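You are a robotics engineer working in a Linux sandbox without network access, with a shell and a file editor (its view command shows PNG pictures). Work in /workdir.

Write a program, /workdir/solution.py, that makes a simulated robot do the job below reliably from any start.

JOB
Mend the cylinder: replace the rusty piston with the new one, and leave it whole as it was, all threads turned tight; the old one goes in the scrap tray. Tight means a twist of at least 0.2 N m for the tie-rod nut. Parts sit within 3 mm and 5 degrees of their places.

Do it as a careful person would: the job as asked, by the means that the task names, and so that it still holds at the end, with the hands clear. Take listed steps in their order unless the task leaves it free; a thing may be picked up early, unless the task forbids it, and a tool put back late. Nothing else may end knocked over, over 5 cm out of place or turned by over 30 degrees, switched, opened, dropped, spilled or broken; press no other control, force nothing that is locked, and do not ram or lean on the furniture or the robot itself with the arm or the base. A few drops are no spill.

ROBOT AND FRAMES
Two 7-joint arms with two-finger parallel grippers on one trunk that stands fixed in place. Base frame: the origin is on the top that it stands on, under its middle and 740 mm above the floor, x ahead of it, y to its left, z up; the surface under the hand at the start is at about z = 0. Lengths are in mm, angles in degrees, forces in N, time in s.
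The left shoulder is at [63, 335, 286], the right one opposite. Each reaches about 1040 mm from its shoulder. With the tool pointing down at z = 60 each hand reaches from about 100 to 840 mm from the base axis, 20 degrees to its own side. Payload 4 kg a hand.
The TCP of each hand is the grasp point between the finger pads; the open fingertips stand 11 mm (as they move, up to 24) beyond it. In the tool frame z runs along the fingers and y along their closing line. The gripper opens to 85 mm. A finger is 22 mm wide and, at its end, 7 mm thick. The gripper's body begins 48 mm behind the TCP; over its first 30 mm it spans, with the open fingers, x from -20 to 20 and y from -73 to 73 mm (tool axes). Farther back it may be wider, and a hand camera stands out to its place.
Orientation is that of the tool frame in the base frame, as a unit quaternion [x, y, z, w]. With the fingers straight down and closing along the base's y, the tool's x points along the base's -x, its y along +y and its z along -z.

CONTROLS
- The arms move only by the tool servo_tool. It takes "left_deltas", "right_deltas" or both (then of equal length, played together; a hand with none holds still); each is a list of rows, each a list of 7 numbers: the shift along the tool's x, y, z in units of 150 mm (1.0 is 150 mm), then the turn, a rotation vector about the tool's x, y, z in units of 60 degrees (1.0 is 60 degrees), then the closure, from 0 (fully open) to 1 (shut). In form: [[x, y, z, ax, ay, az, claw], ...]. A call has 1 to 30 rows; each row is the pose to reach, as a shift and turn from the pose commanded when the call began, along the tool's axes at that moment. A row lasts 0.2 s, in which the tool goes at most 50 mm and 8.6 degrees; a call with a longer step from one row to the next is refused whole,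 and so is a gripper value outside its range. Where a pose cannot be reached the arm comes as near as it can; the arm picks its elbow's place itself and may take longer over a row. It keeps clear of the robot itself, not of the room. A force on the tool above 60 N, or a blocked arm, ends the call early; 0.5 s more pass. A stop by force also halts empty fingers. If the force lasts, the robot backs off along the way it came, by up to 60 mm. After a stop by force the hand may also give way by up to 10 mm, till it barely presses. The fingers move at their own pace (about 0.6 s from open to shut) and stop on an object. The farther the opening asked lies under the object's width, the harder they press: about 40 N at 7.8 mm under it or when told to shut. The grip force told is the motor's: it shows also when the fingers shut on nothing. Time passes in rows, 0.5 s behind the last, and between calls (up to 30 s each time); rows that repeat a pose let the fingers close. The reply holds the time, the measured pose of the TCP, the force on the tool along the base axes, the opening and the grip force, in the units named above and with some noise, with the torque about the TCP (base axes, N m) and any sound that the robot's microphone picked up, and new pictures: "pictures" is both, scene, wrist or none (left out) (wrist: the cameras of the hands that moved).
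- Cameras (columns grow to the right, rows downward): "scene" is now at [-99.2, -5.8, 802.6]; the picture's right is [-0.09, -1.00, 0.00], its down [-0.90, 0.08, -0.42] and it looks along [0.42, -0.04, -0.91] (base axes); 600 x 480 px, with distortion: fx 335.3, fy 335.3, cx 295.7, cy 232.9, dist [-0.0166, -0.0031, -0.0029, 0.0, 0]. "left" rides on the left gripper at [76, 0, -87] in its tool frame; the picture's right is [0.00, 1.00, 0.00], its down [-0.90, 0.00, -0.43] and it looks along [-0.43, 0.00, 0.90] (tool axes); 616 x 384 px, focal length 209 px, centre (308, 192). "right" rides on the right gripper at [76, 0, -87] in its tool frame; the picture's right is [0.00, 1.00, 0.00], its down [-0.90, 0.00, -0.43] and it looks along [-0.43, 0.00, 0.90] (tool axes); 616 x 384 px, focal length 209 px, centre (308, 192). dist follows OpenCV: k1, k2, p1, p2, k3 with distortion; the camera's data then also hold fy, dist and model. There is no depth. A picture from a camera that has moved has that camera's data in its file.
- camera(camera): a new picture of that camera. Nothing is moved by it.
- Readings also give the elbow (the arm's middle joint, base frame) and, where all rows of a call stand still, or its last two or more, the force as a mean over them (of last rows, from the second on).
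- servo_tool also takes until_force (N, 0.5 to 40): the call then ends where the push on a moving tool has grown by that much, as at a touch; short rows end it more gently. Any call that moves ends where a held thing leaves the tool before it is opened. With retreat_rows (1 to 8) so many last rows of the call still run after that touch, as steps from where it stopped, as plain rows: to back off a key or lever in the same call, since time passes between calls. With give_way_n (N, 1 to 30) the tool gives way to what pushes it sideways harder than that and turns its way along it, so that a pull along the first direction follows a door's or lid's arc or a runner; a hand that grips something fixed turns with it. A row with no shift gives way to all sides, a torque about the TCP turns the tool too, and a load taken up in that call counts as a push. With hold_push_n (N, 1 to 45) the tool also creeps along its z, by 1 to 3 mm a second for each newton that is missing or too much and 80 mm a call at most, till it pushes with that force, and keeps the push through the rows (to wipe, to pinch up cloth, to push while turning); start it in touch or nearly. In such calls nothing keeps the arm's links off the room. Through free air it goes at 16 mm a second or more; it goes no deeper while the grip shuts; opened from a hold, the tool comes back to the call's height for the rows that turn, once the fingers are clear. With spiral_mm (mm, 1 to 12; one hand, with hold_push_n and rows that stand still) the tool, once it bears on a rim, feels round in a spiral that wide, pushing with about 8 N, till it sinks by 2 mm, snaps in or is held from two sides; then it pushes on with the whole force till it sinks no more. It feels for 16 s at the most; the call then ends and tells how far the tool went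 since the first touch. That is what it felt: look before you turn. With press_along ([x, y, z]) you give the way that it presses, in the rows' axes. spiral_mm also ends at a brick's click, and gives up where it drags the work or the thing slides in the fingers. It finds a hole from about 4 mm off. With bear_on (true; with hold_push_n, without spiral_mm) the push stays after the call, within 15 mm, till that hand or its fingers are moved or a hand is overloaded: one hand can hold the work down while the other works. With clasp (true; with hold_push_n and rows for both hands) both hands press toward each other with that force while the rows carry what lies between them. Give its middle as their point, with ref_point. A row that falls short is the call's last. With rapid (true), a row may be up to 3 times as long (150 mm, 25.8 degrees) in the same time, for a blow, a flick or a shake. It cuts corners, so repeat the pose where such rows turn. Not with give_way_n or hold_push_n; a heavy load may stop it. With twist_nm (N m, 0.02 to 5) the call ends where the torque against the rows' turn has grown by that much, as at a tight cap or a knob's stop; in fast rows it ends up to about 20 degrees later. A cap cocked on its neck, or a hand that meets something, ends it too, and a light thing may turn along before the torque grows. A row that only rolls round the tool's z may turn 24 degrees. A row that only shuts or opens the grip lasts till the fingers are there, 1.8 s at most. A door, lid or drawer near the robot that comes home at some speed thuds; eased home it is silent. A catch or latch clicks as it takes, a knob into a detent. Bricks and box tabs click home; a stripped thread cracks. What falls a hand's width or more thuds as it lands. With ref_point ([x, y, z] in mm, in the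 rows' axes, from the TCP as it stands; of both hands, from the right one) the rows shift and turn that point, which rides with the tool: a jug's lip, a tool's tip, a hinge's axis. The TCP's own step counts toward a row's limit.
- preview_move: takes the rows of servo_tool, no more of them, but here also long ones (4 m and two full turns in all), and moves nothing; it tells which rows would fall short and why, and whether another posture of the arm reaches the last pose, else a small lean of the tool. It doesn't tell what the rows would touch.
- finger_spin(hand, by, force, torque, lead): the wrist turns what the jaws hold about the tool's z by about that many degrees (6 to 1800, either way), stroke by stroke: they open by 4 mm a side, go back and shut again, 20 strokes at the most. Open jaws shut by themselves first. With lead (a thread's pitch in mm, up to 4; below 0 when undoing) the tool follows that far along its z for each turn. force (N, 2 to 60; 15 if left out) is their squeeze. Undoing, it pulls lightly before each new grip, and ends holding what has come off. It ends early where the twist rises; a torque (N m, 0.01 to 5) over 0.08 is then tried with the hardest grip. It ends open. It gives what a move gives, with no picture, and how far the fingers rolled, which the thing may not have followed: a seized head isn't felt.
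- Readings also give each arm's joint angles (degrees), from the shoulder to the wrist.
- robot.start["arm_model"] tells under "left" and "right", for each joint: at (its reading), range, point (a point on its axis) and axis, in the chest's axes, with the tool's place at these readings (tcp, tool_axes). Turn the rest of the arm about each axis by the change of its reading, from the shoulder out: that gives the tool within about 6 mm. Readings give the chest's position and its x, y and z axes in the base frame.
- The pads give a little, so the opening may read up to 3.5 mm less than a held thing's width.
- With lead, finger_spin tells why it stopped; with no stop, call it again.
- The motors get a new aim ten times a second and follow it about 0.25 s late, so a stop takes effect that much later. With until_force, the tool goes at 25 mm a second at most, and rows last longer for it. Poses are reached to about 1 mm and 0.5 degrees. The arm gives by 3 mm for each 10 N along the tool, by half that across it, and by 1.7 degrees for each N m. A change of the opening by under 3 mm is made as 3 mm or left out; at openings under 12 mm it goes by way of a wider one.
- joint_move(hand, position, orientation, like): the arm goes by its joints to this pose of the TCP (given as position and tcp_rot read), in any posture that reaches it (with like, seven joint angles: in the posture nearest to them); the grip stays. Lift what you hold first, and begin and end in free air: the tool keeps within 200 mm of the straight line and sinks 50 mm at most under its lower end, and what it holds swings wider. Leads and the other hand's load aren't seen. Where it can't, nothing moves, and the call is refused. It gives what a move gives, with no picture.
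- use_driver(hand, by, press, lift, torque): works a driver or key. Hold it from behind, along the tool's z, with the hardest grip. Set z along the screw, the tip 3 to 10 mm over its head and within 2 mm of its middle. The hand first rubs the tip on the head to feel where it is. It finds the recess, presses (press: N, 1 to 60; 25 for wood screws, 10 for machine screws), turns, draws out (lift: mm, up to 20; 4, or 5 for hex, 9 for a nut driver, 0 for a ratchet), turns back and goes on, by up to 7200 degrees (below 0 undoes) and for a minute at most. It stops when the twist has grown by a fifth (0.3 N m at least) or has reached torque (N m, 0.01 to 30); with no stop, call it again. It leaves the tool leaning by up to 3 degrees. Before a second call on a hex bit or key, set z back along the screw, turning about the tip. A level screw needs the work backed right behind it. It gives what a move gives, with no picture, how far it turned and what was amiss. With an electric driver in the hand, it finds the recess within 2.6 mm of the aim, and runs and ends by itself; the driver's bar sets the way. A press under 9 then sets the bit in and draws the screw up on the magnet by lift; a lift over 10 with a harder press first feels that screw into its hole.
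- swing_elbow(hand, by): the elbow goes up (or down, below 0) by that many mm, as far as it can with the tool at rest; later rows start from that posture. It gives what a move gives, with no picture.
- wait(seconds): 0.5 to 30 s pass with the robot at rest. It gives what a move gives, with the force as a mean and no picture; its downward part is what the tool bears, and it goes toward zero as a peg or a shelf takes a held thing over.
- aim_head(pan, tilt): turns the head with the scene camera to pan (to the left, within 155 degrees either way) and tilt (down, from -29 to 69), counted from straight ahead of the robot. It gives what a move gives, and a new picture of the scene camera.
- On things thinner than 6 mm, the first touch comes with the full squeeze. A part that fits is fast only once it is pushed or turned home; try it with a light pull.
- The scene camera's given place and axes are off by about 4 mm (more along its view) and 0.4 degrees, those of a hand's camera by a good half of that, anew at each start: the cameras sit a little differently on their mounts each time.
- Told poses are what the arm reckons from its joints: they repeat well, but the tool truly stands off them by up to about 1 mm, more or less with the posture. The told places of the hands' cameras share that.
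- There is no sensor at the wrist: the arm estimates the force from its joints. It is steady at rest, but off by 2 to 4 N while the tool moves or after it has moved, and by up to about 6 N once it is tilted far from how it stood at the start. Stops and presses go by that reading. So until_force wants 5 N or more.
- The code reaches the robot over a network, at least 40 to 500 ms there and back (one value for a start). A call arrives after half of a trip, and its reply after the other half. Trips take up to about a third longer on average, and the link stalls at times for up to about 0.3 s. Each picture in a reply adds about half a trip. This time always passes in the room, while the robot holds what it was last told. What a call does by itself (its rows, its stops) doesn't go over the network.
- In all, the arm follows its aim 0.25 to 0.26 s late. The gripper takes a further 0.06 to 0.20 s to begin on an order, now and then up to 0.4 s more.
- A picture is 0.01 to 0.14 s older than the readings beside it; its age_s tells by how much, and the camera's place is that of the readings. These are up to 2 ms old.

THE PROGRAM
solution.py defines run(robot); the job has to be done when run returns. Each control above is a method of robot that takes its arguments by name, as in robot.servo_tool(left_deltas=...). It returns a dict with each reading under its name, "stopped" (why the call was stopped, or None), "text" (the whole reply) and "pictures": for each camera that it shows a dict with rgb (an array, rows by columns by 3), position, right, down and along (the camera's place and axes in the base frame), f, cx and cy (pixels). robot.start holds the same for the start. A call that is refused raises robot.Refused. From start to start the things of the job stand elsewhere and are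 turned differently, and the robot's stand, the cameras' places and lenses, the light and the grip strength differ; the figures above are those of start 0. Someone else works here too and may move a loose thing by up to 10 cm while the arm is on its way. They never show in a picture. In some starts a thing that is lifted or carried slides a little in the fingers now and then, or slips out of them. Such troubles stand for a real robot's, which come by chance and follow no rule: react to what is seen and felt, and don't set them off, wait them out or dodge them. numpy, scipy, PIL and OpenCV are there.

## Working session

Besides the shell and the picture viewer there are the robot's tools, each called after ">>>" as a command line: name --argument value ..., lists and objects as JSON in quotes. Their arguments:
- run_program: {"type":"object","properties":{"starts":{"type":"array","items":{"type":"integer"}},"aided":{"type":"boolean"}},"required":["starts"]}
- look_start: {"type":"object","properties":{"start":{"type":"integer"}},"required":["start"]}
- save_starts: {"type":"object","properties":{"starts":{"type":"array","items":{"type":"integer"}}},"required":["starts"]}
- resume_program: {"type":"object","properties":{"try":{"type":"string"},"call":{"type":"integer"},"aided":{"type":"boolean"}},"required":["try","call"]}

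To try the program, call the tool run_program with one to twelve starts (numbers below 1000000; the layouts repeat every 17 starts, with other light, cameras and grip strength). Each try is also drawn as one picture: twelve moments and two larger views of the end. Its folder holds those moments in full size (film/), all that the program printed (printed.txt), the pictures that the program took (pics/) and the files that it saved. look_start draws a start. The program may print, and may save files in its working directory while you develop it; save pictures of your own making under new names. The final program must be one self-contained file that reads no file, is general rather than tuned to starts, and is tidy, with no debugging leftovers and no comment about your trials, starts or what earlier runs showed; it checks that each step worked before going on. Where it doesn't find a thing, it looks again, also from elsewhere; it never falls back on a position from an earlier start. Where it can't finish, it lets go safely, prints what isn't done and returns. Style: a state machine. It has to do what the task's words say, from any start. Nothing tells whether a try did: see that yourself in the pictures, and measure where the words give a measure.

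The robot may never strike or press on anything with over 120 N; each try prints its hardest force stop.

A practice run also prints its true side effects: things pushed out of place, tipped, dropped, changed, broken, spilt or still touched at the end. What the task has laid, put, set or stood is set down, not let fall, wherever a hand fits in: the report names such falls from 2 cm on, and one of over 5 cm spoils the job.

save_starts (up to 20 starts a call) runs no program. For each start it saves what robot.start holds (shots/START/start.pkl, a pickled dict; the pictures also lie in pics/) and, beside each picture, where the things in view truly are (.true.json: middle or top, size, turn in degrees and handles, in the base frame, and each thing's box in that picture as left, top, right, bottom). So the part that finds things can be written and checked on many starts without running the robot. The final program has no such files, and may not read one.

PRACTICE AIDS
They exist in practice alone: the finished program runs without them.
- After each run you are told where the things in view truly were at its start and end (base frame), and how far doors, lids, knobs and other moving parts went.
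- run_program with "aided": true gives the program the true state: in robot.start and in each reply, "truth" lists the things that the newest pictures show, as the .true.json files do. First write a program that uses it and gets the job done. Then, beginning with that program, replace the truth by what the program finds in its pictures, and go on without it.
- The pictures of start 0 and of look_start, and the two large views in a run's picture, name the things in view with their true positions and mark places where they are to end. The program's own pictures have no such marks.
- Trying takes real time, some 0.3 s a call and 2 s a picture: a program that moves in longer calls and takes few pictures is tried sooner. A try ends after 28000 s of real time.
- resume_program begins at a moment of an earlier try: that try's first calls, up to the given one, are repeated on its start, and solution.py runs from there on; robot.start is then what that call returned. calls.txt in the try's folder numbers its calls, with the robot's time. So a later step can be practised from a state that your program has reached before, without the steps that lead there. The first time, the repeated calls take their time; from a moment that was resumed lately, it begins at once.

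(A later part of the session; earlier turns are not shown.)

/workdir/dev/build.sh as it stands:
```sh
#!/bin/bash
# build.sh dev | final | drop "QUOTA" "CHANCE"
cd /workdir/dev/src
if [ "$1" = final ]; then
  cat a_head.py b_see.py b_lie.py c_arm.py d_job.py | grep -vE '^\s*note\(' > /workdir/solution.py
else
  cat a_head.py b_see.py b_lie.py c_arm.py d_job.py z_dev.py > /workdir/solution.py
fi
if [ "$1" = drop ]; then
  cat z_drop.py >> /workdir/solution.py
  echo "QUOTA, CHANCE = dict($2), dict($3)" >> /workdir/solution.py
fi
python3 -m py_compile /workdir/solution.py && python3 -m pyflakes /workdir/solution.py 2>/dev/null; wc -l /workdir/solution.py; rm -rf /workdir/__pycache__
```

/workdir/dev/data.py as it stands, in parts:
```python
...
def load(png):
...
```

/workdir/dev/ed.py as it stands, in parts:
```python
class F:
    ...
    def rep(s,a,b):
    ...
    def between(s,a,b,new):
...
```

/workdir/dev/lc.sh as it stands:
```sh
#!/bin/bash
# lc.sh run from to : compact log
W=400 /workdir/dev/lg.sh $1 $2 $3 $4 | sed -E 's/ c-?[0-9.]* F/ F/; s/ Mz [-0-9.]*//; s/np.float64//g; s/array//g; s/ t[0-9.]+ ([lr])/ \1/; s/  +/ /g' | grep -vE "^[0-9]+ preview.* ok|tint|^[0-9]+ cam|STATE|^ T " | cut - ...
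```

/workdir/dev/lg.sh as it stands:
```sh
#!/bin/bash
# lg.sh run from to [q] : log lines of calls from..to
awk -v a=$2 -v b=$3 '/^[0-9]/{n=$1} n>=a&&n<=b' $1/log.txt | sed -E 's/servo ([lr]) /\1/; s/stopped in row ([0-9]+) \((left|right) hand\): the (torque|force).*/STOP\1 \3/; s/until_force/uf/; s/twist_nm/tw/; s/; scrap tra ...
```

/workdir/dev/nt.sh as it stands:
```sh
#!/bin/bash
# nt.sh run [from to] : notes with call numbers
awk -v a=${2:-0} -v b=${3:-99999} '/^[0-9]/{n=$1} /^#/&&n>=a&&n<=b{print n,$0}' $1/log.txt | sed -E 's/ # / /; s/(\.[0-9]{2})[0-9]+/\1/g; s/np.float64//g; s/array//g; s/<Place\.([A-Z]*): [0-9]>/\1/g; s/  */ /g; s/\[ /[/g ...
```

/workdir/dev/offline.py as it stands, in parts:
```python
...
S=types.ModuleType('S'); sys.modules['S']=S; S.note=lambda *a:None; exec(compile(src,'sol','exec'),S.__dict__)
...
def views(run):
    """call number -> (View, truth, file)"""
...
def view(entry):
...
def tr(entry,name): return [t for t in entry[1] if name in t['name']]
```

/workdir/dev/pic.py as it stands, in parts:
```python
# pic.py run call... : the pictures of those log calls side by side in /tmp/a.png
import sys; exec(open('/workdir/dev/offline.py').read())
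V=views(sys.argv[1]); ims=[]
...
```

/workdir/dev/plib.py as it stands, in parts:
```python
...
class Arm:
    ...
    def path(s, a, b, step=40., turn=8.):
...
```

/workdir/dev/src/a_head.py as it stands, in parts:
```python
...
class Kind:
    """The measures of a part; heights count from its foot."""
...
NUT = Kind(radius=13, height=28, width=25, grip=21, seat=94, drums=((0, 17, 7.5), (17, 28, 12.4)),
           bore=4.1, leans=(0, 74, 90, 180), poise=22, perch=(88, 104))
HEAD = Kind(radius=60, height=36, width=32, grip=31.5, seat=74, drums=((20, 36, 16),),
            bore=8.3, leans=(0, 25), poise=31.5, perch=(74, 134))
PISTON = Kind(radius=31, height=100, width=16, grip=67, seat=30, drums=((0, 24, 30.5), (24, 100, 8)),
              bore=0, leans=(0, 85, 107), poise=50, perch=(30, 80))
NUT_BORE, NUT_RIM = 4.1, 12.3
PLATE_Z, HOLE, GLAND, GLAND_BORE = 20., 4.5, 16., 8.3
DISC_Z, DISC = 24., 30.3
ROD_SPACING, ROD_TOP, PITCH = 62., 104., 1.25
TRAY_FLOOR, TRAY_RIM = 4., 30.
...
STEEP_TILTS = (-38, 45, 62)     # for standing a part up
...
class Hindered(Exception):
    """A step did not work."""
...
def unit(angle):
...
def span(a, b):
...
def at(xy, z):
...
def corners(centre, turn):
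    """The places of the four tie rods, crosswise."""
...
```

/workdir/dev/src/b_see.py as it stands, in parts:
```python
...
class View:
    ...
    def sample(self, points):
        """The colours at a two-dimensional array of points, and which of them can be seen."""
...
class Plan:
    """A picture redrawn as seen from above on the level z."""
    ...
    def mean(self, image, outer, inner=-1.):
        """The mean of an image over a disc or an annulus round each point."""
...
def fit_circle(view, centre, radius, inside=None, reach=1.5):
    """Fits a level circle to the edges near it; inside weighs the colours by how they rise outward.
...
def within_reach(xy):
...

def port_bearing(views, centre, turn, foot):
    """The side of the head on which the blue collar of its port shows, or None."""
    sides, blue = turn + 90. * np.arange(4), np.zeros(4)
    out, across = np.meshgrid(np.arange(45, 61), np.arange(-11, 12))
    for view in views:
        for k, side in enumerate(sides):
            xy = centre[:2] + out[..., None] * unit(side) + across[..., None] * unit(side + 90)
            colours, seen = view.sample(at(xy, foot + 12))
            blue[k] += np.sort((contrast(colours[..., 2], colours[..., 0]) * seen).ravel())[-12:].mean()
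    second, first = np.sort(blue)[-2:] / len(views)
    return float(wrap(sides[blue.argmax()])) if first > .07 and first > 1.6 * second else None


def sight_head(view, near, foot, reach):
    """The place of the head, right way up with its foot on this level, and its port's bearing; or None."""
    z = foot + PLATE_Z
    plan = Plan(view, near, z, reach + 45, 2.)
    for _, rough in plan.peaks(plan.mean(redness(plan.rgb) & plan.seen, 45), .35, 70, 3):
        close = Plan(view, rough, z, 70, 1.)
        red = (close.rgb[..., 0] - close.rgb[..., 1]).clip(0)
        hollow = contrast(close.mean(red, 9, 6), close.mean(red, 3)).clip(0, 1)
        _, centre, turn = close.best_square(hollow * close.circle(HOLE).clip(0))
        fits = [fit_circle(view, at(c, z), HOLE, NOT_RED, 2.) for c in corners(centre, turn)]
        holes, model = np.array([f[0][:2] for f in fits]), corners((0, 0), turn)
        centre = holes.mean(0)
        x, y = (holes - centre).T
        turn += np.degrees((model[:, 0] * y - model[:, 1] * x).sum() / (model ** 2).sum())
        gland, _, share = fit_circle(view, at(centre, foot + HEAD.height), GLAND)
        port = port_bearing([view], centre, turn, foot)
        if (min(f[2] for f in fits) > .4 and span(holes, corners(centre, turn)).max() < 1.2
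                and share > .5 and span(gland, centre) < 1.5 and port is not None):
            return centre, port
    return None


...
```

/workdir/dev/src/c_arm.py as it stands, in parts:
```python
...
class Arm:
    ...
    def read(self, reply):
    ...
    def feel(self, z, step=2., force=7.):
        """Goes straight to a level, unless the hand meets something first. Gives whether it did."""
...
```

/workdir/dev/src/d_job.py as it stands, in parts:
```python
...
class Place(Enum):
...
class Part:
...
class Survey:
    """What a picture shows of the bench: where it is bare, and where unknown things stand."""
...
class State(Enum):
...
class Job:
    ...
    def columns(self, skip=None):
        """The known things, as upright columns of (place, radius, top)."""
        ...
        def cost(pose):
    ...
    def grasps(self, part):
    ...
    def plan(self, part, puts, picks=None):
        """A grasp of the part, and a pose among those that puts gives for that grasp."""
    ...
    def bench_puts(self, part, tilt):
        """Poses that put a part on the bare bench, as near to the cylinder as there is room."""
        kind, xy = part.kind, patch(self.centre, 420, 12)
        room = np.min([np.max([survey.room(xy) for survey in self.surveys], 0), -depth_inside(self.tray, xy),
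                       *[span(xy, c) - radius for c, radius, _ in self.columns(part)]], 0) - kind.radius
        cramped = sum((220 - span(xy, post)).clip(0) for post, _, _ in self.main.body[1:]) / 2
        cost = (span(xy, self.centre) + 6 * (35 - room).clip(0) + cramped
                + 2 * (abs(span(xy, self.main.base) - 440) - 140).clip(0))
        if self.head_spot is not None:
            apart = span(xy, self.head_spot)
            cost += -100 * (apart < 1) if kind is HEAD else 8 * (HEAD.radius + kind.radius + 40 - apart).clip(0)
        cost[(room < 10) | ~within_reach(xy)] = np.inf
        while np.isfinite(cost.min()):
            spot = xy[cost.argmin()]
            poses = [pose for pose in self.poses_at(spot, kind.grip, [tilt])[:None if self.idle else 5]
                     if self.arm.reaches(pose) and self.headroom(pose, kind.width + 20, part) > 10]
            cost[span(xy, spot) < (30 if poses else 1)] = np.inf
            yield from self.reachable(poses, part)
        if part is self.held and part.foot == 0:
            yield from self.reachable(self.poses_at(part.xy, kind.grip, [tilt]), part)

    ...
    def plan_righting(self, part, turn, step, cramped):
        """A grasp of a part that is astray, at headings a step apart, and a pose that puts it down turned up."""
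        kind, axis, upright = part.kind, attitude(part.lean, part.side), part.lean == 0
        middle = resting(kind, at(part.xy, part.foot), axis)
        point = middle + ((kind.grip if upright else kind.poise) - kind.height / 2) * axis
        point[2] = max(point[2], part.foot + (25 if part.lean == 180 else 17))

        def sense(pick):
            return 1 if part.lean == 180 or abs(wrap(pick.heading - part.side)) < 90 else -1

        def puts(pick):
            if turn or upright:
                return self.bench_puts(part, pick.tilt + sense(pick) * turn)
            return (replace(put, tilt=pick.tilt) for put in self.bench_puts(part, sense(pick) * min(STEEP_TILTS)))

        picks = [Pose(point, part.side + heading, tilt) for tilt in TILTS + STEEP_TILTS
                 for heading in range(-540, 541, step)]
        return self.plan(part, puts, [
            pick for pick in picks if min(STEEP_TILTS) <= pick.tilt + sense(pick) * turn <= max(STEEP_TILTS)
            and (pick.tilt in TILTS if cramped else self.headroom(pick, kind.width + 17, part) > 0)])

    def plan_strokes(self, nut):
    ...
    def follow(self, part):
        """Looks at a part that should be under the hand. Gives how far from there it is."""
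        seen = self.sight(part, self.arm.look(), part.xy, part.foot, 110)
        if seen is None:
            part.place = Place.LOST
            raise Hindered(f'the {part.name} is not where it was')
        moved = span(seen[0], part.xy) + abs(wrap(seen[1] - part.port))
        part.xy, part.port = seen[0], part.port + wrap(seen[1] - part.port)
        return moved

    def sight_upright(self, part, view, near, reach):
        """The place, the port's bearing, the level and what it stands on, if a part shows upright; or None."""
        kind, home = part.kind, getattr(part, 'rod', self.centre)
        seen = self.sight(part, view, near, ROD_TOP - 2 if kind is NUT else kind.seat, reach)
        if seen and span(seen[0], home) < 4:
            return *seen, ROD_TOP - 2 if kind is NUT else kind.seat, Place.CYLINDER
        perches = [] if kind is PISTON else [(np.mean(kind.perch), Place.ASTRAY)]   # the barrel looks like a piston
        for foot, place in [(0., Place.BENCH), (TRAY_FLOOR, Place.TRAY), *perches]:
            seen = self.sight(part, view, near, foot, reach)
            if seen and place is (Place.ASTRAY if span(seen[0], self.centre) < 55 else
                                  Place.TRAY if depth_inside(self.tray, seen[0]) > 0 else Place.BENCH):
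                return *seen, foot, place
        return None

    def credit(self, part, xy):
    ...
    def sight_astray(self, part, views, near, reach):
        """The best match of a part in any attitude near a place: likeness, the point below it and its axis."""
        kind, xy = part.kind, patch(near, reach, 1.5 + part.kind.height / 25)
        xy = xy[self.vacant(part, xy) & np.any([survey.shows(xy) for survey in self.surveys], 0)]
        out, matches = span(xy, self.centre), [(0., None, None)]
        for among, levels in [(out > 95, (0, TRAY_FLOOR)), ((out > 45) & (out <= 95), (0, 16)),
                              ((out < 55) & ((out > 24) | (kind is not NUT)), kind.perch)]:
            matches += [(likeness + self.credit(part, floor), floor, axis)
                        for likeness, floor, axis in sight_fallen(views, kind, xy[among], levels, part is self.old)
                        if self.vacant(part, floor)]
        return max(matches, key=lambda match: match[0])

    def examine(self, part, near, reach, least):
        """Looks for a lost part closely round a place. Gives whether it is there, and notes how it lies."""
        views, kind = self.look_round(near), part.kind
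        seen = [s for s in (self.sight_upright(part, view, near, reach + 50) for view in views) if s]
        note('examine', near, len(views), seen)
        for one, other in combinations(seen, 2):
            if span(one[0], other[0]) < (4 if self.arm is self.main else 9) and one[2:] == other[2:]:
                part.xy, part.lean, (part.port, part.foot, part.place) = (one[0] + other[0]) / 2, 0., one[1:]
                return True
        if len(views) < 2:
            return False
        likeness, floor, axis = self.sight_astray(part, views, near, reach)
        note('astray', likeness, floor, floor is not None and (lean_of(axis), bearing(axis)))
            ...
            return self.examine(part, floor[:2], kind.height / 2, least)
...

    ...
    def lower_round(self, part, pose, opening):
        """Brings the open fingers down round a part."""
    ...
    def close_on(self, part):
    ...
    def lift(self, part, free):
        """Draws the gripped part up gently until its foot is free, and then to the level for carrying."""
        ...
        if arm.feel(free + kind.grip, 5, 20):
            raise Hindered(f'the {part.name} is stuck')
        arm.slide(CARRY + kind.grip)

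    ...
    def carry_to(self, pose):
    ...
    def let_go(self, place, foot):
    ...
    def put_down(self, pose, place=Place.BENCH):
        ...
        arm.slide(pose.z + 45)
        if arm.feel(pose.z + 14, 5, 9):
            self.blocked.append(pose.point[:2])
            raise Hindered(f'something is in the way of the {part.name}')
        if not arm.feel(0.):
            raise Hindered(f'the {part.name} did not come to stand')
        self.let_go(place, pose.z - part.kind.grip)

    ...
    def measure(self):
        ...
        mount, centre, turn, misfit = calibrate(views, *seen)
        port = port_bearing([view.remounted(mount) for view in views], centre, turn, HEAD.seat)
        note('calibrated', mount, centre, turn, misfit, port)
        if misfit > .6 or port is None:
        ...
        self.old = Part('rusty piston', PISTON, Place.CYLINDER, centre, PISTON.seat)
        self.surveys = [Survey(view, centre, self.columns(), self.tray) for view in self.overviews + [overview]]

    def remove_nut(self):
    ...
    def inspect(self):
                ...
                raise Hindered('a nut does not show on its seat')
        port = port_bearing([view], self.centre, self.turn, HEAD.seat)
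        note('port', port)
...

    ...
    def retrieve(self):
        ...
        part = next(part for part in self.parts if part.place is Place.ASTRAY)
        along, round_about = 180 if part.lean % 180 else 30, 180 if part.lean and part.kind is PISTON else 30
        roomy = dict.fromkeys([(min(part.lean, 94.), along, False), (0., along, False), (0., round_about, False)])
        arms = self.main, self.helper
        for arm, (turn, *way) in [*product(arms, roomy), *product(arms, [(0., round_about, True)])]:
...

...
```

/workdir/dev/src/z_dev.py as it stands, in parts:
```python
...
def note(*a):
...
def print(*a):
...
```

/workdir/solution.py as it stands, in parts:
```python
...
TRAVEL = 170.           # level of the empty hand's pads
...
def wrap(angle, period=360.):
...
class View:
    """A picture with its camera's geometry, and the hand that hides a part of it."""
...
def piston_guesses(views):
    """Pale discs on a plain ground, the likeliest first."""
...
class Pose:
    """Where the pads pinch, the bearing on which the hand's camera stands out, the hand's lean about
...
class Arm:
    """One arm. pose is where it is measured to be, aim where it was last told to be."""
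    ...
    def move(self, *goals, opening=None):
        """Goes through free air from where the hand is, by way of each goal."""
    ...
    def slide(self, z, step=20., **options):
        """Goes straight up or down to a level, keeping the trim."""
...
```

```bash
cd /workdir; cat > /tmp/f.py <<'E'
exec(open('dev/offline.py').read())
V=views('runs/027_start187')
ks=[k for k in V if k>515 and V[k][2] and tr(V[k],'head')]
print(tr(V[ks[-1]],'head'))
ims=[]
for k in (705,714,711,699):
    v=view(V[k]); t=tr(V[k],'head')[0]; c=np.array(t['centre'])
    for z in (28,30,32,34):
        r=[S.fit_circle(v,S.at(q,z),S.HOLE,S.NOT_RED,3.) for q in S.corners(c,t['yaw'])]
        h=np.array([x[0][:2] for x in r]); print(k,z,h.mean(0).round(1),S.span(h,h.mean(0)).mean().round(2),[round(x[2],2) for x in r],'spigot',*[np.round(x,1) for x in S.fit_circle(v,S.at(h.mean(0),36),30,None,2.5)])
    p=S.Plan(v,c,26,75,.4); ims.append(cv2.cvtColor(p.rgb.clip(0,255).astype('uint8'),cv2.COLOR_RGB2BGR))
cv2.imwrite('/tmp/a.png',np.hstack(ims))
E
python3 /tmp/f.py
```

```text
[{'name': 'cylinder head', 'centre': [467.0, -99.0, 18.0], 'size': [84.0, 98.0, 36.0], 'yaw': -65.0, 'tilt': 180, 'foot_top_z': [0.0, 36.0]}]
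705 28 [ 462.4 -101.9] 44.56 [1.0, 1.0, 1.0, 1.0] spigot [ 461.6 -102.8   36. ] 29.5 1.0
705 30 [ 462.  -102.3] 44.22 [1.0, 1.0, 1.0, 1.0] spigot [ 461.6 -102.8   36. ] 29.5 1.0
705 32 [ 461.6 -102.7] 43.89 [1.0, 1.0, 1.0, 1.0] spigot [ 461.6 -102.8   36. ] 29.5 1.0
705 34 [ 461.2 -103. ] 43.48 [1.0, 1.0, 1.0, 1.0] spigot [ 461.6 -102.8   36. ] 29.5 1.0
714 28 [ 462.8 -101.9] 44.71 [1.0, 1.0, 0.98, 1.0] spigot [ 461.9 -103.    36. ] 29.5 1.0
714 30 [ 462.4 -102.4] 44.34 [1.0, 1.0, 0.98, 1.0] spigot [ 461.9 -103.    36. ] 29.5 1.0
714 32 [ 462.  -102.7] 43.83 [1.0, 1.0, 0.98, 1.0] spigot [ 461.9 -103.    36. ] 29.5 1.0
714 34 [ 463.7 -100. ] 42.22 [0.0, 1.0, 1.0, 0.19] spigot [ 461.9 -102.9   36. ] 29.5 1.0
711 28 [ 464.1 -102.6] 44.7 [0.62, 1.0, 1.0, 1.0] spigot [ 460.9 -103.5   36. ] 29.8 0.6
711 30 [ 462.8 -102.9] 44.36 [0.58, 1.0, 1.0, 0.98] spigot [ 460.9 -103.6   36. ] 30.0 0.5
711 32 [ 462.7 -102.1] 42.63 [0.56, 1.0, 1.0, 0.0] spigot [ 461.  -103.4   36. ] 29.8 0.6
711 34 [ 468.2 -100.8] 48.46 [0.38, 1.0, 0.31, 0.0] spigot [469.7 -98.8  36. ] 31.4 0.2
699 28 [ 463.3 -103. ] 44.64 [1.0, 1.0, 1.0, 1.0] spigot [ 461.  -103.4   36. ] 29.6 0.7
699 30 [ 463.  -101.3] 42.39 [1.0, 1.0, 1.0, 0.27] spigot [ 461.  -103.4   36. ] 29.6 0.7
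699 32 [ 462.  -101.6] 42.11 [1.0, 1.0, 1.0, 0.31] spigot [ 461.  -103.4   36. ] 29.6 0.7
699 34 [466.9 -97.9] 45.31 [0.0, 1.0, 0.31, 0.27] spigot [469.2 -97.4  36. ] 30.8 0.2
```

View /tmp/a.png

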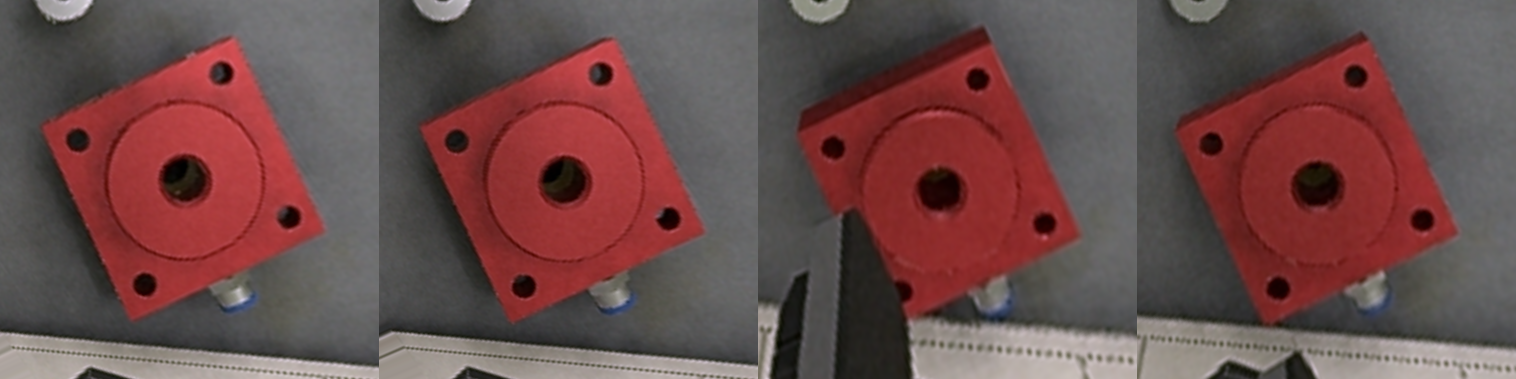

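```bash
cd /workdir; cat > /tmp/e.py <<'E'
exec(open('/workdir/dev/ed.py').read())
with F('a_head.py') as f:
    f.rep("""            bore=8.3, leans=(0, 25), poise=31.5, perch=(74, 134))
""","""            bore=8.3, leans=(0, 25, 90), poise=36, perch=(74, 134))
PORT = Kind(radius=50, height=98, width=14, grip=100.5, seat=0, drums=((84, 98, 7),),     # the head, by its port
            bore=0, leans=(90,), poise=100.5, perch=())
""")
    f.rep("PLATE_Z, HOLE, GLAND, GLAND_BORE = 20., 4.5, 16., 8.3\n","PLATE, PLATE_Z, PORT_Z, HOLE, GLAND, SPIGOT = 42., 20., 12., 4.5, 16., 29.5\n")
with F('b_see.py') as f:
    f.rep("view.sample(at(xy, foot + 12))","view.sample(at(xy, z))")
    f.rep("def port_bearing(views, centre, turn, foot):","def port_bearing(views, centre, turn, z):")
    f.rep('''def sight_head(view, near, foot, reach):
    """The place of the head, right way up with its foot on this level, and its port's bearing; or None."""
    z = foot + PLATE_Z
''','''def sight_head(view, near, foot, reach, flipped=False):
    """The place of the head, if it lies flat on this level, and its port's bearing; or None."""
    port_z = foot + (HEAD.height - PORT_Z if flipped else PORT_Z)
    z = port_z + PLATE_Z - PORT_Z
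''')
    f.rep("gland, _, share = fit_circle(view, at(centre, foot + HEAD.height), GLAND)","boss, _, share = fit_circle(view, at(centre, foot + HEAD.height), SPIGOT if flipped else GLAND)")
    f.rep("port = port_bearing([view], centre, turn, foot)","port = port_bearing([view], centre, turn, port_z)")
    f.rep("span(gland, centre)","span(boss, centre)")
with F('d_job.py') as f:
    f.rep("centre, turn, HEAD.seat)\n        note('calibrated'","centre, turn, HEAD.seat + PORT_Z)\n        note('calibrated'")
    f.rep("self.centre, self.turn, HEAD.seat)","self.centre, self.turn, HEAD.seat + PORT_Z)")
    f.rep('''        """The place, the port's bearing, the level and what it stands on, if a part shows upright; or None."""''',
          '''        """The place, the port's bearing, the level, the whereabouts and the lean of a part that stands; or None."""''')
    f.rep("kind.seat, Place.CYLINDER\n","kind.seat, Place.CYLINDER, 0.\n")
    f.rep("""                return *seen, foot, place
        return None
""","""                return *seen, foot, place, 0.
        seen = kind is HEAD and sight_head(view, near, 0., reach, flipped=True)
        return (*seen, 0., Place.ASTRAY, 180.) if seen else None
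""")
    f.rep("part.xy, part.lean, (part.port, part.foot, part.place) = (one[0] + other[0]) / 2, 0., one[1:]",
          "part.xy, (part.port, part.foot, part.place, part.lean) = (one[0] + other[0]) / 2, one[1:]")
    f.rep("""        for among, levels in [(out > 95, (0, TRAY_FLOOR)), ((out > 45) & (out <= 95), (0, 16)),
                              ((out < 55) & ((out > 24) | (kind is not NUT)), kind.perch)]:
""","""        on_edge = [(out > 60, (PLATE - GLAND, PLATE - GLAND + TRAY_FLOOR))] if kind is HEAD else []
        for among, levels in [(out > 95, (0, TRAY_FLOOR)), ((out > 45) & (out <= 95), (0, 16)),
                              ((out < 55) & ((out > 24) | (kind is not NUT)), kind.perch), *on_edge]:
""")
    # put down
    f.rep("""        if arm.feel(pose.z + 14, 5, 9):
            self.blocked.append(pose.point[:2])
            raise Hindered(f'something is in the way of the {part.name}')
        if not arm.feel(0.):
""","""        early = arm.feel(pose.z + 14, 5, 9)
        if early and not (self.blocked and abs(self.blocked[-1][2] - arm.pose.z) < 4):
            self.blocked.append(arm.pose.point)
            raise Hindered(f'something is in the way of the {part.name}, or it hangs low')
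        if not early and not arm.feel(0.):
""")
    f.rep("""            raise Hindered(f'the {part.name} is stuck')""","""            arm.load = None
            raise Hindered(f'the {part.name} is stuck')""")
    f.rep("""        cost[(room < 10) | ~within_reach(xy)] = np.inf
""","""        hemmed_in = np.any([span(xy, post) < radius + 90 for post, radius, _ in self.main.body], 0)
        cost[(room < 10) | hemmed_in | ~within_reach(xy)] = np.inf
""")
    f.rep("""            pick for pick in picks if min(STEEP_TILTS) <= pick.tilt + sense(pick) * turn <= max(STEEP_TILTS)
""","""            pick for pick in picks if min(STEEP_TILTS) <= pick.tilt + sense(pick) * turn <= max(STEEP_TILTS)
            and (kind in (NUT, PISTON) or upright or sense(pick) * pick.tilt <= 0)
""")
    f.between("        along, round_about = 180","        arms = self.main, self.helper","""        part.place = Place.LOST
        if part.kind is HEAD and part.lean == 180:
            axis = part.xy + (PORT.height / 2 - PLATE) * unit(part.port), HEAD.height - PORT_Z - PORT.width / 2
            grasped = Part('head', PORT, Place.ASTRAY, *axis, lean=90., side=part.port)
        else:
            grasped = replace(part, place=Place.ASTRAY)
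        part.xy = self.shift(grasped)

    def shift(self, part):
        along, round_about = 180 if part.lean % 180 else 30, 180 if part.lean and part.kind is not NUT else 30
        turns = [min(part.lean, most) for most in ((94., 76., 0.) if part.kind in (NUT, PISTON) else (94., 0.))]
        roomy = dict.fromkeys([*[(turn, along, False) for turn in turns], (0., round_about, False)])
""")
E
cat dev/ed.py
```

```text
class F:
    def __init__(s,name): s.p='/workdir/dev/src/'+name; s.s=open(s.p).read()
    def rep(s,a,b):
        assert s.s.count(a)==1,(s.s.count(a),a); s.s=s.s.replace(a,b); return s
    def between(s,a,b,new):
        assert s.s.count(a)==1,(s.s.count(a),a)
        i=s.s.index(a); j=s.s.index(b,i+len(a)) if b else len(s.s); s.s=s.s[:i]+new+s.s[j:]; return s
    def __enter__(s): return s
    def __exit__(s,e,*a):
        if e is None: open(s.p,'w').write(s.s)
```

```bash
cd /workdir; python3 - <<'E'
s=open('/tmp/e.py').read()
i=s.index('    f.between("        along, round_about')
s=s[:i]+'''    f.between("        along, round_about = 180","        arms = self.main, self.helper","""        if part.kind is HEAD and part.lean == 180:
            part.kind, part.lean, part.side, part.foot = PORT, 90., part.port, HEAD.height - PORT_Z - PORT.width / 2
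            part.xy = part.xy + (PORT.height / 2 - PLATE) * unit(part.port)
        along, round_about = 180 if part.lean % 180 else 30, 180 if part.lean and part.kind is not NUT else 30
        turns = [min(part.lean, most) for most in ((94., 76., 0.) if part.kind in (NUT, PISTON) else (94., 0.))]
        roomy = dict.fromkeys([*[(turn, along, False) for turn in turns], (0., round_about, False)])
""")
    f.rep("""        part.sought += 1
""","""        part.sought, self.head.kind = part.sought + 1, HEAD
""")
'''
open('/tmp/e.py','w').write(s)
E
python3 /tmp/e.py
cat > dev/src/z_flip.py <<'E'


# ---- puts the head down on its edge or upside down, to practise the recovery
_remove_head = Job.remove_head


def _flipping(self):
    rng = np.random.default_rng(int(self.robot.start['pictures']['left']['rgb'].sum()))
    head, arm, spot = self.head, self.arm, self.head_spot
    self.head_spot = None
    _remove_head(self)
    self.flipped = True
    k = int(rng.integers(0, 2))
    picks = [p for p in self.grasps(head) if p.tilt == -32 and abs(wrap(p.heading - head.port)) > 45]
    picks = [replace(p, point=p.point + (0, 0, 4)) for p in picks]
    pick, put = self.plan(head, lambda g: self.bench_puts(head, 62), picks)
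    self.lower_round(head, pick, HEAD.width + 17)
    self.close_on(head)
    self.lift(head, 15)
    self.carry_to(put)
    arm.slide(70)
    if MODE == 'edge' or (MODE == 'any' and k):
        arm.feel(20.)
    else:
        arm.move(replace(arm.pose, tilt=76.))
        arm.feel(40.)
    self.let_go(Place.LOST, 0.)
    arm.slide(TRAVEL)
    note('FLIPPED')


Job.remove_head = _flipping
_next2 = Job.next_state


def _next_state2(self):
    state = _next2(self)
    return State.DONE if getattr(self, 'flipped', 0) and state not in (State.SEARCH, State.RETRIEVE) else state


Job.next_state = _next_state2
MOST_FAILURES = 4
E
cat >> dev/src/z_dev.py <<'E'


# ---- snapshots, to resume from
import pickle as _pickle, os as _os
_search = Job.search
RESUME = None


def _search_saved(self):
    robot, holders = self.robot, [self, *self.arms]
    for h in holders: h.robot = None
    surveys, overviews, self.surveys, self.overviews = self.surveys, self.overviews, [], []
    kinds = {k: globals()[k] for k in ('NUT', 'HEAD', 'PISTON', 'PORT')}
    state = dict(vars(self), arms=[dict(vars(a), pose=a.pose.values, aim=a.aim.values) for a in self.arms], arm=self.arms.index(self.arm) if self.arm else None, main=self.arms.index(self.main))
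    flat = lambda p: dict(vars(p), kind=next(k for k in kinds if kinds[k] is p.kind), place=p.place.name)
    state.update(nuts=[flat(n) for n in self.nuts], head=flat(self.head), old=flat(self.old), new=flat(self.new), overviews=[(v.picture, v.pose and v.pose.values, v.opening, v.origin, v.axes) for v in overviews] if not _os.path.exists('views.pkl') else [])
    if state['overviews']: _pickle.dump(state.pop('overviews'), open('views.pkl', 'wb'))
    _pickle.dump(state, open(f'job_{robot.n}.pkl', 'wb'))
    for h in holders: h.robot = robot
    self.surveys, self.overviews = surveys, overviews
    _search(self)


_search_saved.__name__ = 'search'
Job.search = _search_saved


def restore(job, folder, call):
    state, robot = _pickle.load(open(f'{folder}/job_{call}.pkl', 'rb')), job.robot
    pose = lambda v: Pose(v[:3], *v[3:])
    part = lambda cls, d: cls(**dict(d, kind=globals()[d['kind']], place=Place[d['place']]))
    arms = []
    for d in state['arms']:
        arm = Arm.__new__(Arm)
        vars(arm).update(d, robot=robot, pose=pose(d['pose']), aim=pose(d['aim']))
        arms.append(arm)
    vars(job).update(state, robot=robot, arms=arms, arm=None if state['arm'] is None else arms[state['arm']], main=arms[state['main']],
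                     nuts=[part(Nut, d) for d in state['nuts']], head=part(Part, state['head']), old=part(Part, state['old']), new=part(Part, state['new']))
    job.overviews = []
    for picture, p, opening, origin, axes in _pickle.load(open(f'{folder}/views.pkl', 'rb')):
        view = View(picture, pose=None if p is None else pose(p), opening=opening)
        view.origin, view.axes = origin, axes
        job.overviews.append(view)
    first = [(job.centre, 62., 130.), (job.centre, 90., 15.), (piston_guesses(job.overviews[:3])[0], 41., 100.)]
    job.surveys = [Survey(view, job.centre, first, job.tray) for view in job.overviews]
    robot.n, job.idle, job.failures = call, 0, 0


_init = Job.__init__


def _init_resumed(self, robot):
    if not RESUME:
        return _init(self, robot)
    self.robot = robot
    restore(self, *RESUME)
    self.survey = lambda: None


Job.__init__ = _init_resumed
E
python3 - <<'E'
exec(open('/workdir/dev/ed.py').read())
with F('d_job.py') as f:
    f.rep("""        self.surveys = [Survey(view, centre, self.columns(), self.tray) for view in self.overviews + [overview]]
""","""        self.overviews.append(overview)
        self.surveys = [Survey(view, centre, self.columns(), self.tray) for view in self.overviews]
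""")
s=open('/workdir/dev/build.sh').read()
s=s.replace('python3 -m py_compile','''if [ "$1" = flip ]; then cat z_flip.py >> /workdir/solution.py; echo "MODE = '$2'" >> /workdir/solution.py; fi
if [ "$1" = resume ]; then echo "RESUME = '/workdir/runs/$2', $3" >> /workdir/solution.py; cat z_resume.py >> /workdir/solution.py; fi
python3 -m py_compile''')
open('/workdir/dev/build.sh','w').write(s)
open('/workdir/dev/src/z_resume.py','w').write('''
_next3 = Job.next_state
Job.next_state = lambda self: _next3(self) if _next3(self) in (State.SEARCH, State.RETRIEVE) else State.DONE
MOST_FAILURES = 4
''')
E
dev/build.sh flip any
```

```text
1878 /workdir/solution.py
```

>>> run_program --starts '[201,202,203,204,205,207]' --aided true

```text
start 201: the program ran to its end; ended at 672 s after 282 calls; force stops 0; side effects: none; picture: runs/028_start201/film.png
truly, at the start (base frame, mm): new piston middle [242.0, -249.0, 50.0], turned -32.0 degrees; cylinder head middle [247.0, -111.0, 92.0], turned -90.0 degrees; tie-rod nut middle [223.0, -80.0, 108.0], turned -90.0 degrees; tie-rod nut middle [223.0, -142.0, 108.0], turned -90.0 degrees; tie-rod nut middle [285.0, -80.0, 108.0], turned -90.0 degrees; tie-rod nut middle [285.0, -142.0, 108.0], turned -90.0 degrees; rusty piston middle [254.0, -111.0, 80.0], turned -90.0 degrees; scrap tray top [238.0, 159.0, 4.0], turned -91.0 degrees; cylinder leaflet middle [526.0, -111.0, 133.0], turned -92.0 degrees; black solenoid middle [369.0, -371.0, 16.0], turned -93.0 degrees; green solenoid middle [389.0, -491.0, 16.0], turned -99.0 degrees; stock carton middle [599.0, 206.0, 45.0], turned -91.0 degrees; stock carton middle [599.0, -428.0, 50.0], turned -89.0 degrees; scrap tray middle [238.0, 159.0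, 15.0], turned -91.0 degrees; stock carton middle [599.0, -608.0, 65.0], turned -90.0 degrees; stock carton middle [599.0, 386.0, 60.0], turned -89.0 degrees
truly, at the end (base frame, mm): new piston middle [242.0, -249.0, 50.0], turned -32.0 degrees; cylinder head middle [42.0, 160.0, 18.0], turned 144.0 degrees; tie-rod nut middle [386.0, 154.0, 14.0], turned 158.0 degrees; tie-rod nut middle [170.0, -4.0, 14.0], turned 160.0 degrees; tie-rod nut middle [349.0, 10.0, 14.0], turned 169.0 degrees; tie-rod nut middle [350.0, -255.0, 14.0], turned 121.0 degrees; rusty piston middle [254.0, -111.0, 80.0], turned -90.0 degrees; scrap tray top [238.0, 159.0, 4.0], turned -91.0 degrees; green solenoid middle [389.0, -491.0, 16.0], turned -99.0 degrees; black solenoid middle [369.0, -371.0, 16.0], turned -93.0 degrees
The cylinder is mended.

start 202: the program ran to its end; ended at 650 s after 232 calls; force stops 0; side effects: none; picture: runs/028_start202/film.png
truly, at the start (base frame, mm): new piston middle [71.0, -134.0, 50.0], turned 11.0 degrees; cylinder head middle [197.0, -11.0, 92.0], turned -90.0 degrees; tie-rod nut middle [173.0, 20.0, 108.0], turned -90.0 degrees; tie-rod nut middle [173.0, -42.0, 108.0], turned -90.0 degrees; tie-rod nut middle [235.0, 20.0, 108.0], turned -90.0 degrees; tie-rod nut middle [235.0, -42.0, 108.0], turned -90.0 degrees; rusty piston middle [204.0, -11.0, 80.0], turned -90.0 degrees; scrap tray top [239.0, 324.0, 4.0], turned -115.0 degrees; stock carton middle [549.0, 306.0, 45.0], turned -91.0 degrees; cylinder leaflet middle [517.0, -11.0, 133.0], turned -88.0 degrees; stock carton middle [549.0, 486.0, 60.0], turned -90.0 degrees; scrap tray middle [239.0, 324.0, 15.0], turned -115.0 degrees; stock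 carton middle [549.0, -328.0, 50.0], turned -90.0 degrees; black solenoid middle [319.0, -271.0, 16.0], turned -93.0 degrees
truly, at the end (base frame, mm): new piston middle [71.0, -134.0, 50.0], turned 11.0 degrees; cylinder head middle [142.0, -245.0, 18.0], turned -113.0 degrees; tie-rod nut middle [348.0, -10.0, 14.0], turned 141.0 degrees; tie-rod nut middle [324.0, 61.0, 14.0], turned -172.0 degrees; tie-rod nut middle [324.0, -83.0, 14.0], turned -160.0 degrees; tie-rod nut middle [275.0, 121.0, 14.0], turned -140.0 degrees; rusty piston middle [204.0, -11.0, 80.0], turned -90.0 degrees; scrap tray top [239.0, 324.0, 4.0], turned -115.0 degrees; green solenoid middle [339.0, -391.0, 16.0], turned -99.0 degrees; stock carton middle [549.0, -508.0, 65.0], turned -90.0 degrees; stock carton middle [549.0, 486.0, 60.0], turned -90.0 degrees
_flipping: the fingers missed the head
The cylinder is mended.

start 203: the program ran to its end; ended at 605 s after 250 calls; force stops 0; side effects: none; picture: runs/028_start203/film.png
truly, at the start (base frame, mm): new piston middle [266.0, -208.0, 50.0], turned -2.0 degrees; cylinder head middle [247.0, -11.0, 92.0], turned -90.0 degrees; tie-rod nut middle [223.0, 20.0, 108.0], turned -90.0 degrees; tie-rod nut middle [223.0, -42.0, 108.0], turned -90.0 degrees; tie-rod nut middle [285.0, 20.0, 108.0], turned -90.0 degrees; tie-rod nut middle [285.0, -42.0, 108.0], turned -90.0 degrees; rusty piston middle [254.0, -11.0, 80.0], turned -90.0 degrees; scrap tray top [237.0, 244.0, 4.0], turned -109.0 degrees; cylinder leaflet middle [553.0, -12.0, 133.0], turned -89.0 degrees; black solenoid middle [369.0, -271.0, 16.0], turned -93.0 degrees; stock carton middle [599.0, 306.0, 45.0], turned -91.0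 degrees; stock carton middle [599.0, -328.0, 50.0], turned -90.0 degrees; scrap tray middle [237.0, 244.0, 15.0], turned -109.0 degrees; green solenoid middle [389.0, -391.0, 16.0], turned -99.0 degrees
truly, at the end (base frame, mm): new piston middle [266.0, -208.0, 50.0], turned -2.0 degrees; cylinder head middle [369.0, -148.0, 18.0], turned -49.0 degrees; tie-rod nut middle [351.0, 134.0, 14.0], turned -165.0 degrees; tie-rod nut middle [157.0, 97.0, 14.0], turned -140.0 degrees; tie-rod nut middle [374.0, 62.0, 14.0], turned -84.0 degrees; tie-rod nut middle [146.0, -94.0, 14.0], turned -102.0 degrees; rusty piston middle [254.0, -11.0, 80.0], turned -90.0 degrees; scrap tray top [237.0, 244.0, 4.0], turned -109.0 degrees; green solenoid middle [389.0, -391.0, 16.0], turned -99.0 degrees
_flipping: the head is out of reach
The cylinder is mended.

start 204: the program ran to its end; ended at 661 s after 250 calls; force stops 0; side effects: none; picture: runs/028_start204/film.png
truly, at the start (base frame, mm): new piston middle [184.0, -280.0, 50.0], turned 142.0 degrees; cylinder head middle [247.0, -111.0, 92.0], turned -90.0 degrees; tie-rod nut middle [223.0, -80.0, 108.0], turned -90.0 degrees; tie-rod nut middle [223.0, -142.0, 108.0], turned -90.0 degrees; tie-rod nut middle [285.0, -80.0, 108.0], turned -90.0 degrees; tie-rod nut middle [285.0, -142.0, 108.0], turned -90.0 degrees; rusty piston middle [254.0, -111.0, 80.0], turned -90.0 degrees; scrap tray top [224.0, 152.0, 4.0], turned -62.0 degrees; cylinder leaflet middle [582.0, -111.0, 133.0], turned -93.0 degrees; black solenoid middle [369.0, -371.0, 16.0], turned -93.0 degrees; green solenoid middle [389.0, -491.0, 16.0], turned -99.0 degrees; stock carton middle [599.0, -428.0,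 50.0], turned -89.0 degrees; stock carton middle [599.0, 206.0, 45.0], turned -91.0 degrees; stock carton middle [599.0, -608.0, 65.0], turned -90.0 degrees
truly, at the end (base frame, mm): new piston middle [184.0, -280.0, 50.0], turned 142.0 degrees; cylinder head middle [394.0, -40.0, 42.0], turned 101.0 degrees; tie-rod nut middle [146.0, -28.0, 14.0], turned 152.0 degrees; tie-rod nut middle [122.0, -148.0, 14.0], turned 149.0 degrees; tie-rod nut middle [385.0, -149.0, 14.0], turned 127.0 degrees; tie-rod nut middle [291.0, -244.0, 14.0], turned 155.0 degrees; rusty piston middle [255.0, -111.0, 80.0], turned -90.0 degrees; scrap tray top [224.0, 152.0, 4.0], turned -62.0 degrees; green solenoid middle [389.0, -491.0, 16.0], turned -99.0 degrees; black solenoid middle [369.0, -371.0, 16.0], turned -93.0 degrees
_flipping: the arm falls short
The cylinder is mended.

start 205: the program ran to its end; ended at 693 s after 257 calls; force stops 0; side effects: none; picture: runs/028_start205/film.png
truly, at the start (base frame, mm): new piston middle [242.0, -326.0, 50.0], turned 109.0 degrees; cylinder head middle [247.0, -161.0, 92.0], turned -90.0 degrees; tie-rod nut middle [223.0, -130.0, 108.0], turned -90.0 degrees; tie-rod nut middle [223.0, -192.0, 108.0], turned -90.0 degrees; tie-rod nut middle [285.0, -130.0, 108.0], turned -90.0 degrees; tie-rod nut middle [285.0, -192.0, 108.0], turned -90.0 degrees; rusty piston middle [254.0, -161.0, 80.0], turned -90.0 degrees; scrap tray top [265.0, 108.0, 4.0], turned -105.0 degrees; cylinder leaflet middle [548.0, -161.0, 133.0], turned -90.0 degrees; green solenoid middle [389.0, -541.0, 16.0], turned -99.0 degrees; stock carton middle [599.0, -658.0, 65.0], turned -90.0 degrees; stock carton middle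 [599.0, 156.0, 45.0], turned -91.0 degrees; stock carton middle [599.0, -478.0, 50.0], turned -89.0 degrees; black solenoid middle [369.0, -421.0, 16.0], turned -93.0 degrees; stock carton middle [599.0, -856.0, 60.0], turned -89.0 degrees; scrap tray middle [265.0, 108.0, 15.0], turned -105.0 degrees
truly, at the end (base frame, mm): new piston middle [242.0, -326.0, 50.0], turned 109.0 degrees; cylinder head middle [46.0, -169.0, 18.0], turned -143.0 degrees; tie-rod nut middle [133.0, -90.0, 14.0], turned 113.0 degrees; tie-rod nut middle [362.0, -66.0, 14.0], turned 180.0 degrees; tie-rod nut middle [184.0, -41.0, 14.0], turned -88.0 degrees; tie-rod nut middle [374.0, -5.0, 14.0], turned 139.0 degrees; rusty piston middle [254.0, -161.0, 80.0], turned -90.0 degrees; scrap tray top [265.0, 108.0, 4.0], turned -105.0 degrees; green solenoid middle [389.0, -541.0, 16.0], turned -99.0 degrees; black solenoid middle [369.0, -421.0, 16.0], turned -93.0 degrees
_flipping: the head is out of reach
The cylinder is mended.

start 207: the program ran to its end; ended at 866 s after 352 calls; force stops 0; side effects: none; picture: runs/028_start207/film.png
truly, at the start (base frame, mm): new piston middle [384.0, 25.0, 50.0], turned -171.0 degrees; cylinder head middle [247.0, 39.0, 92.0], turned -90.0 degrees; tie-rod nut middle [223.0, 70.0, 108.0], turned -90.0 degrees; tie-rod nut middle [223.0, 8.0, 108.0], turned -90.0 degrees; tie-rod nut middle [285.0, 70.0, 108.0], turned -90.0 degrees; tie-rod nut middle [285.0, 8.0, 108.0], turned -90.0 degrees; rusty piston middle [254.0, 39.0, 80.0], turned -90.0 degrees; scrap tray top [274.0, 376.0, 4.0], turned -127.0 degrees; stock carton middle [599.0, 356.0, 45.0], turned -91.0 degrees; stock carton middle [599.0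, 536.0, 60.0], turned -90.0 degrees; cylinder leaflet middle [541.0, 40.0, 133.0], turned -89.0 degrees; scrap tray middle [274.0, 376.0, 15.0], turned -127.0 degrees; black solenoid middle [369.0, -221.0, 16.0], turned -93.0 degrees
truly, at the end (base frame, mm): new piston middle [384.0, 25.0, 50.0], turned -171.0 degrees; cylinder head middle [94.0, 131.0, 18.0], turned 4.0 degrees; tie-rod nut middle [268.0, -104.0, 14.0], turned 141.0 degrees; tie-rod nut middle [253.0, 183.0, 14.0], turned 166.0 degrees; tie-rod nut middle [325.0, 160.0, 14.0], turned -159.0 degrees; tie-rod nut middle [339.0, -81.0, 14.0], turned 106.0 degrees; rusty piston middle [254.0, 39.0, 80.0], turned -90.0 degrees; scrap tray top [274.0, 376.0, 4.0], turned -127.0 degrees; scrap tray middle [274.0, 376.0, 15.0], turned -127.0 degrees; green solenoid middle [389.0, -341.0, 16.0], turned -99.0 degrees
retrieve: the part has slipped out of the fingers
retrieve: the part has slipped out of the fingers
retrieve: the part has slipped out of the fingers
retrieve: the arm falls short
Not done: SEARCH
```

```bash
cd /workdir; for s in 201 204 207; do echo == $s; W=150 dev/nt.sh runs/028_start$s 215 | grep -v tint; done; grep -h " T .*head" runs/028_start207/log.txt | tail -22 | grep -o "head [^;]*" | uniq
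```

```text
== 201
234 FLIPPED
234 STATE SEARCH
254 examine [386.16 308.97] 3 []
254 astray 0.55 [395.18 336.83 26.22] ((91.97), -105.08)
254 STATE RETRIEVE
257 righting 91.97 91.97 [390.5 319.46 43.22 -105.08 -32 0 ] [38.17 153.3 31.5 -217.04 59.97 0 ]
269 STATE SEARCH
278 examine [39.21 152.66] 3 [(([37.86, 154.55]), 53.49, 0.0, BENCH, 0.0), (([37.55, 153.64]), 53.64, 0.0, BENCH, 0.0), (([37.83, 154.59]), 53.60, 0.0
282 PRINT The cylinder is mended.
== 204
237 PRINT _flipping: the arm falls short
250 PRINT The cylinder is mended.
== 207
237 FLIPPED
237 STATE SEARCH
248 examine [240.13 -213.43] 3 [(([250.01, -235.02]), -159.24, 0.0, ASTRAY, 180.0), (([249.93, -234.68]), -159.24, 0.0, ASTRAY, 180.0), (([250.12, -23
248 STATE RETRIEVE
253 righting 90.0 0.0 [195.27 -255.59 34 20.76 0 0 ] [121.5 158.8 100.5 -150.24 0 0 ]
261 PRINT retrieve: the part has slipped out of the fingers
263 STATE SEARCH
272 examine [195.27 -255.8 ] 3 [(([249.56, -233.07]), -158.47, 0.0, ASTRAY, 180.0), (([253.86, -234.18]), -158.47, 0.0, ASTRAY, 180.0)]
272 STATE RETRIEVE
278 righting 90.0 0.0 [197.29 -255.09 34 21.53 0 0 ] [121.5 158.8 100.5 -230.24 0 0 ]
284 PRINT retrieve: the part has slipped out of the fingers
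286 STATE SEARCH
295 examine [197.75 -254.59] 3 [(([251.37, -231.76]), -156.47, 0.0, ASTRAY, 180.0), (([255.58, -232.52]), -156.53, 0.0, ASTRAY, 180.0)]
295 STATE RETRIEVE
301 righting 90.0 0.0 [199.84 -255.49 34 23.53 0 0 ] [121.5 158.8 100.5 -190.24 0 0 ]
310 PRINT retrieve: the part has slipped out of the fingers
312 STATE SEARCH
321 examine [198.6 -256.12] 3 [(([246.84, -234.13]), -155.91, 0.0, ASTRAY, 180.0), (([250.95, -234.08]), -155.86, 0.0, ASTRAY, 180.0)]
321 STATE RETRIEVE
327 righting 90.0 0.0 [195.48 -257.98 34 24.09 0 0 ] [121.5 158.8 100.5 -190.24 0 0 ]
339 PRINT retrieve: the arm falls short
352 PRINT Not done: SEARCH
head 247,39,92 y-90.0 t0
head 244,-237,18 y111.0 t180
head 247,-236,18 y111.0 t180
head 249,-235,18 y113.0 t180
head 244,-237,18 y114.0 t180
```

```bash
cd /workdir; W=200 dev/lc.sh runs/028_start207 254 262;  W=200 dev/lc.sh runs/028_start207 332 352; W=220 dev/lc.sh runs/028_start202 220 226
```

```text
254 l n=30 o=31 p 168.3 -137.7 300.3 h21 t0.1 F 1.6 -0.1 0.8 w 31.4 0 
255 l n=9 o=31 p 196.1 -255.9 140.3 h20.9 t-0.1 F 0.6 -1 0.4 w 31.4 0.1 
256 l n=1 o=31 p 196.1 -256 141 h20.9 t-0.1 F 0.7 -1.2 0.9 w 31.4 0 
257 l n=1 o=31 p 195.9 -255.9 140 h20.9 t-0.1 F 0.7 -1 0.9 w 31.4 0.1 
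258 l n=1 o=31 p 195 -256 139.8 h20.9 t-0.1 F 0.7 -1.1 0.5 w 31.4 0.1 
259 luf=9 n=22 o=31 p 195.7 -255.5 33.8 h20.9 t-0.1 F 0.8 -0.9 2 w 31.4 0.1 
260 l n=2 o=4 p 195.7 -255.6 34.2 h20.9 t-0.1 F 0.7 -0.6 2.1 w 15.9 47.1 
261 luf=20 n=20 o=4 p 195.3 -255.8 48.3 h20.9 t-0.1 F 1.9 -1.3 1.8 w 3.3 0.1 stopped in row 3 (left hand): the held t 
# PRINT retrieve: the part has slipped out of the fingers
262 l n=2 o=12 p 195.1 -255.6 48.2 h20.9 t-0.1 F 1.9 -1.4 1.5 w 11.8 0.1 
332 luf=9 n=22 o=31 p 194.7 -257.7 33.5 h24.3 t-0.1 F 0.4 -0.9 0.5 w 30.7 0.1 
333 l n=2 o=4 p 194.6 -257.9 33.7 h24.2 t-0.1 F 0.4 -1.3 0.8 w 16.3 47.5 
334 luf=20 n=20 o=4 p 195.3 -257.7 132.3 h24.2 t-0 F 0.9 -0.8 -2.8 w 15.9 47.3 
335 l n=6 o=4 p 194.9 -257.2 247.8 h24.2 t-0 F 1.6 -1.3 -3.7 w 15.9 47.8 
336 l n=29 o=4 p 123.5 158.9 248.5 h169.7 t-0.4 F 0.3 -0.2 -2.7 w 15.9 47.8 
337 l n=6 o=4 p 122.3 159.5 145.5 h169.7 t-0.1 F 0.8 -0.6 -1.2 w 15.9 47.8 
338 luf=9 n=7 o=4 p 122.4 158.9 115.4 h169.7 t-0.1 F -0.1 -0.6 -1.1 w 15.9 47.7 
339 luf=7 n=30 o=4 p 123 156.8 106.5 h169.6 t0.3 F 0.8 -0.7 -2.2 w 15.9 47.2 left hand out of reach, approached as far as the arm can: row 6 (row 6: joint 4 at its end (1 is at the shoulder); short by
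# PRINT retrieve: the arm falls short
340 l n=8 o=4 p 122.9 157.7 248.3 h169.6 t0.4 F 1.9 -1.9 -2.9 w 15.9 47.4 
342 l n=15 o=4 p 97.6 109.9 248.6 h-80.3 t-0.1 F 0.5 -1.2 -2.9 w 15.9 47.6 
343 l n=6 o=4 p 98.6 110.4 144.9 h-80.3 t0 F 0.6 -0.1 -2.7 w 15.9 48.2 
344 luf=9 n=7 o=4 p 98.6 110.5 114.4 h-80.3 t0 F 1 -1.1 -3.1 w 15.9 47.6 
345 luf=7 n=30 o=4 p 98.5 110.1 102.3 h-80.3 t0.1 F 0.9 -1.6 -4.1 w 15.9 47.9 STOP8 force
346 l n=2 o=24 p 98.4 110.2 102.3 h-80.3 t0.1 F 1.1 -1.5 -0.4 w 24.4 0.1 
347 l n=2 o=24 p 98 110 123.3 h-80.3 t0.2 F 0.7 -1.1 0.8 w 24.4 0.1 
348 l n=2 o=33 p 98 110 123.1 h-80.3 t0.1 F 0.8 -1 0.7 w 33.3 0 
349 l n=3 o=33 p 98.5 110.3 169.9 h-80.3 t0.2 F 1.6 -1.2 1 w 33.3 0 
351 l n=25 o=85 p 279.2 538.8 391.6 h-0.1 t0.2 F 1.5 -1.9 1.3 w 85.1 0.1 
352 t865.8 joint l p 279.3 538.5 391.1 h-0.2 t0.1 F 0.7 -0.6 0.9 w 85.1 0.2 
# PRINT Not done: SEARCH
222 l n=30 o=49 p 229.3 -190.3 169.7 h68.1 t-32 F -0.7 1.2 -0.1 w 49.7 0 
223 l n=5 o=49 p 230.2 -190.4 60.6 h67.9 t-32 F 1.4 0.9 0.8 w 49.7 0.1 
224 l n=1 o=49 p 228.8 -190.4 60.7 h67.9 t-31.9 F 1 1.3 0.6 w 49.7 0.1 
225 luf=9 n=6 o=49 p 229.1 -190.6 35.1 h67.9 t-32 F 0.2 1.9 2 w 49.7 0 
226 l n=2 o=22 p 228.8 -190.4 34.7 h67.9 t-31.9 F 0.3 2 2 w 22.4 0.1 
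# PRINT _flipping: the fingers missed the head
```

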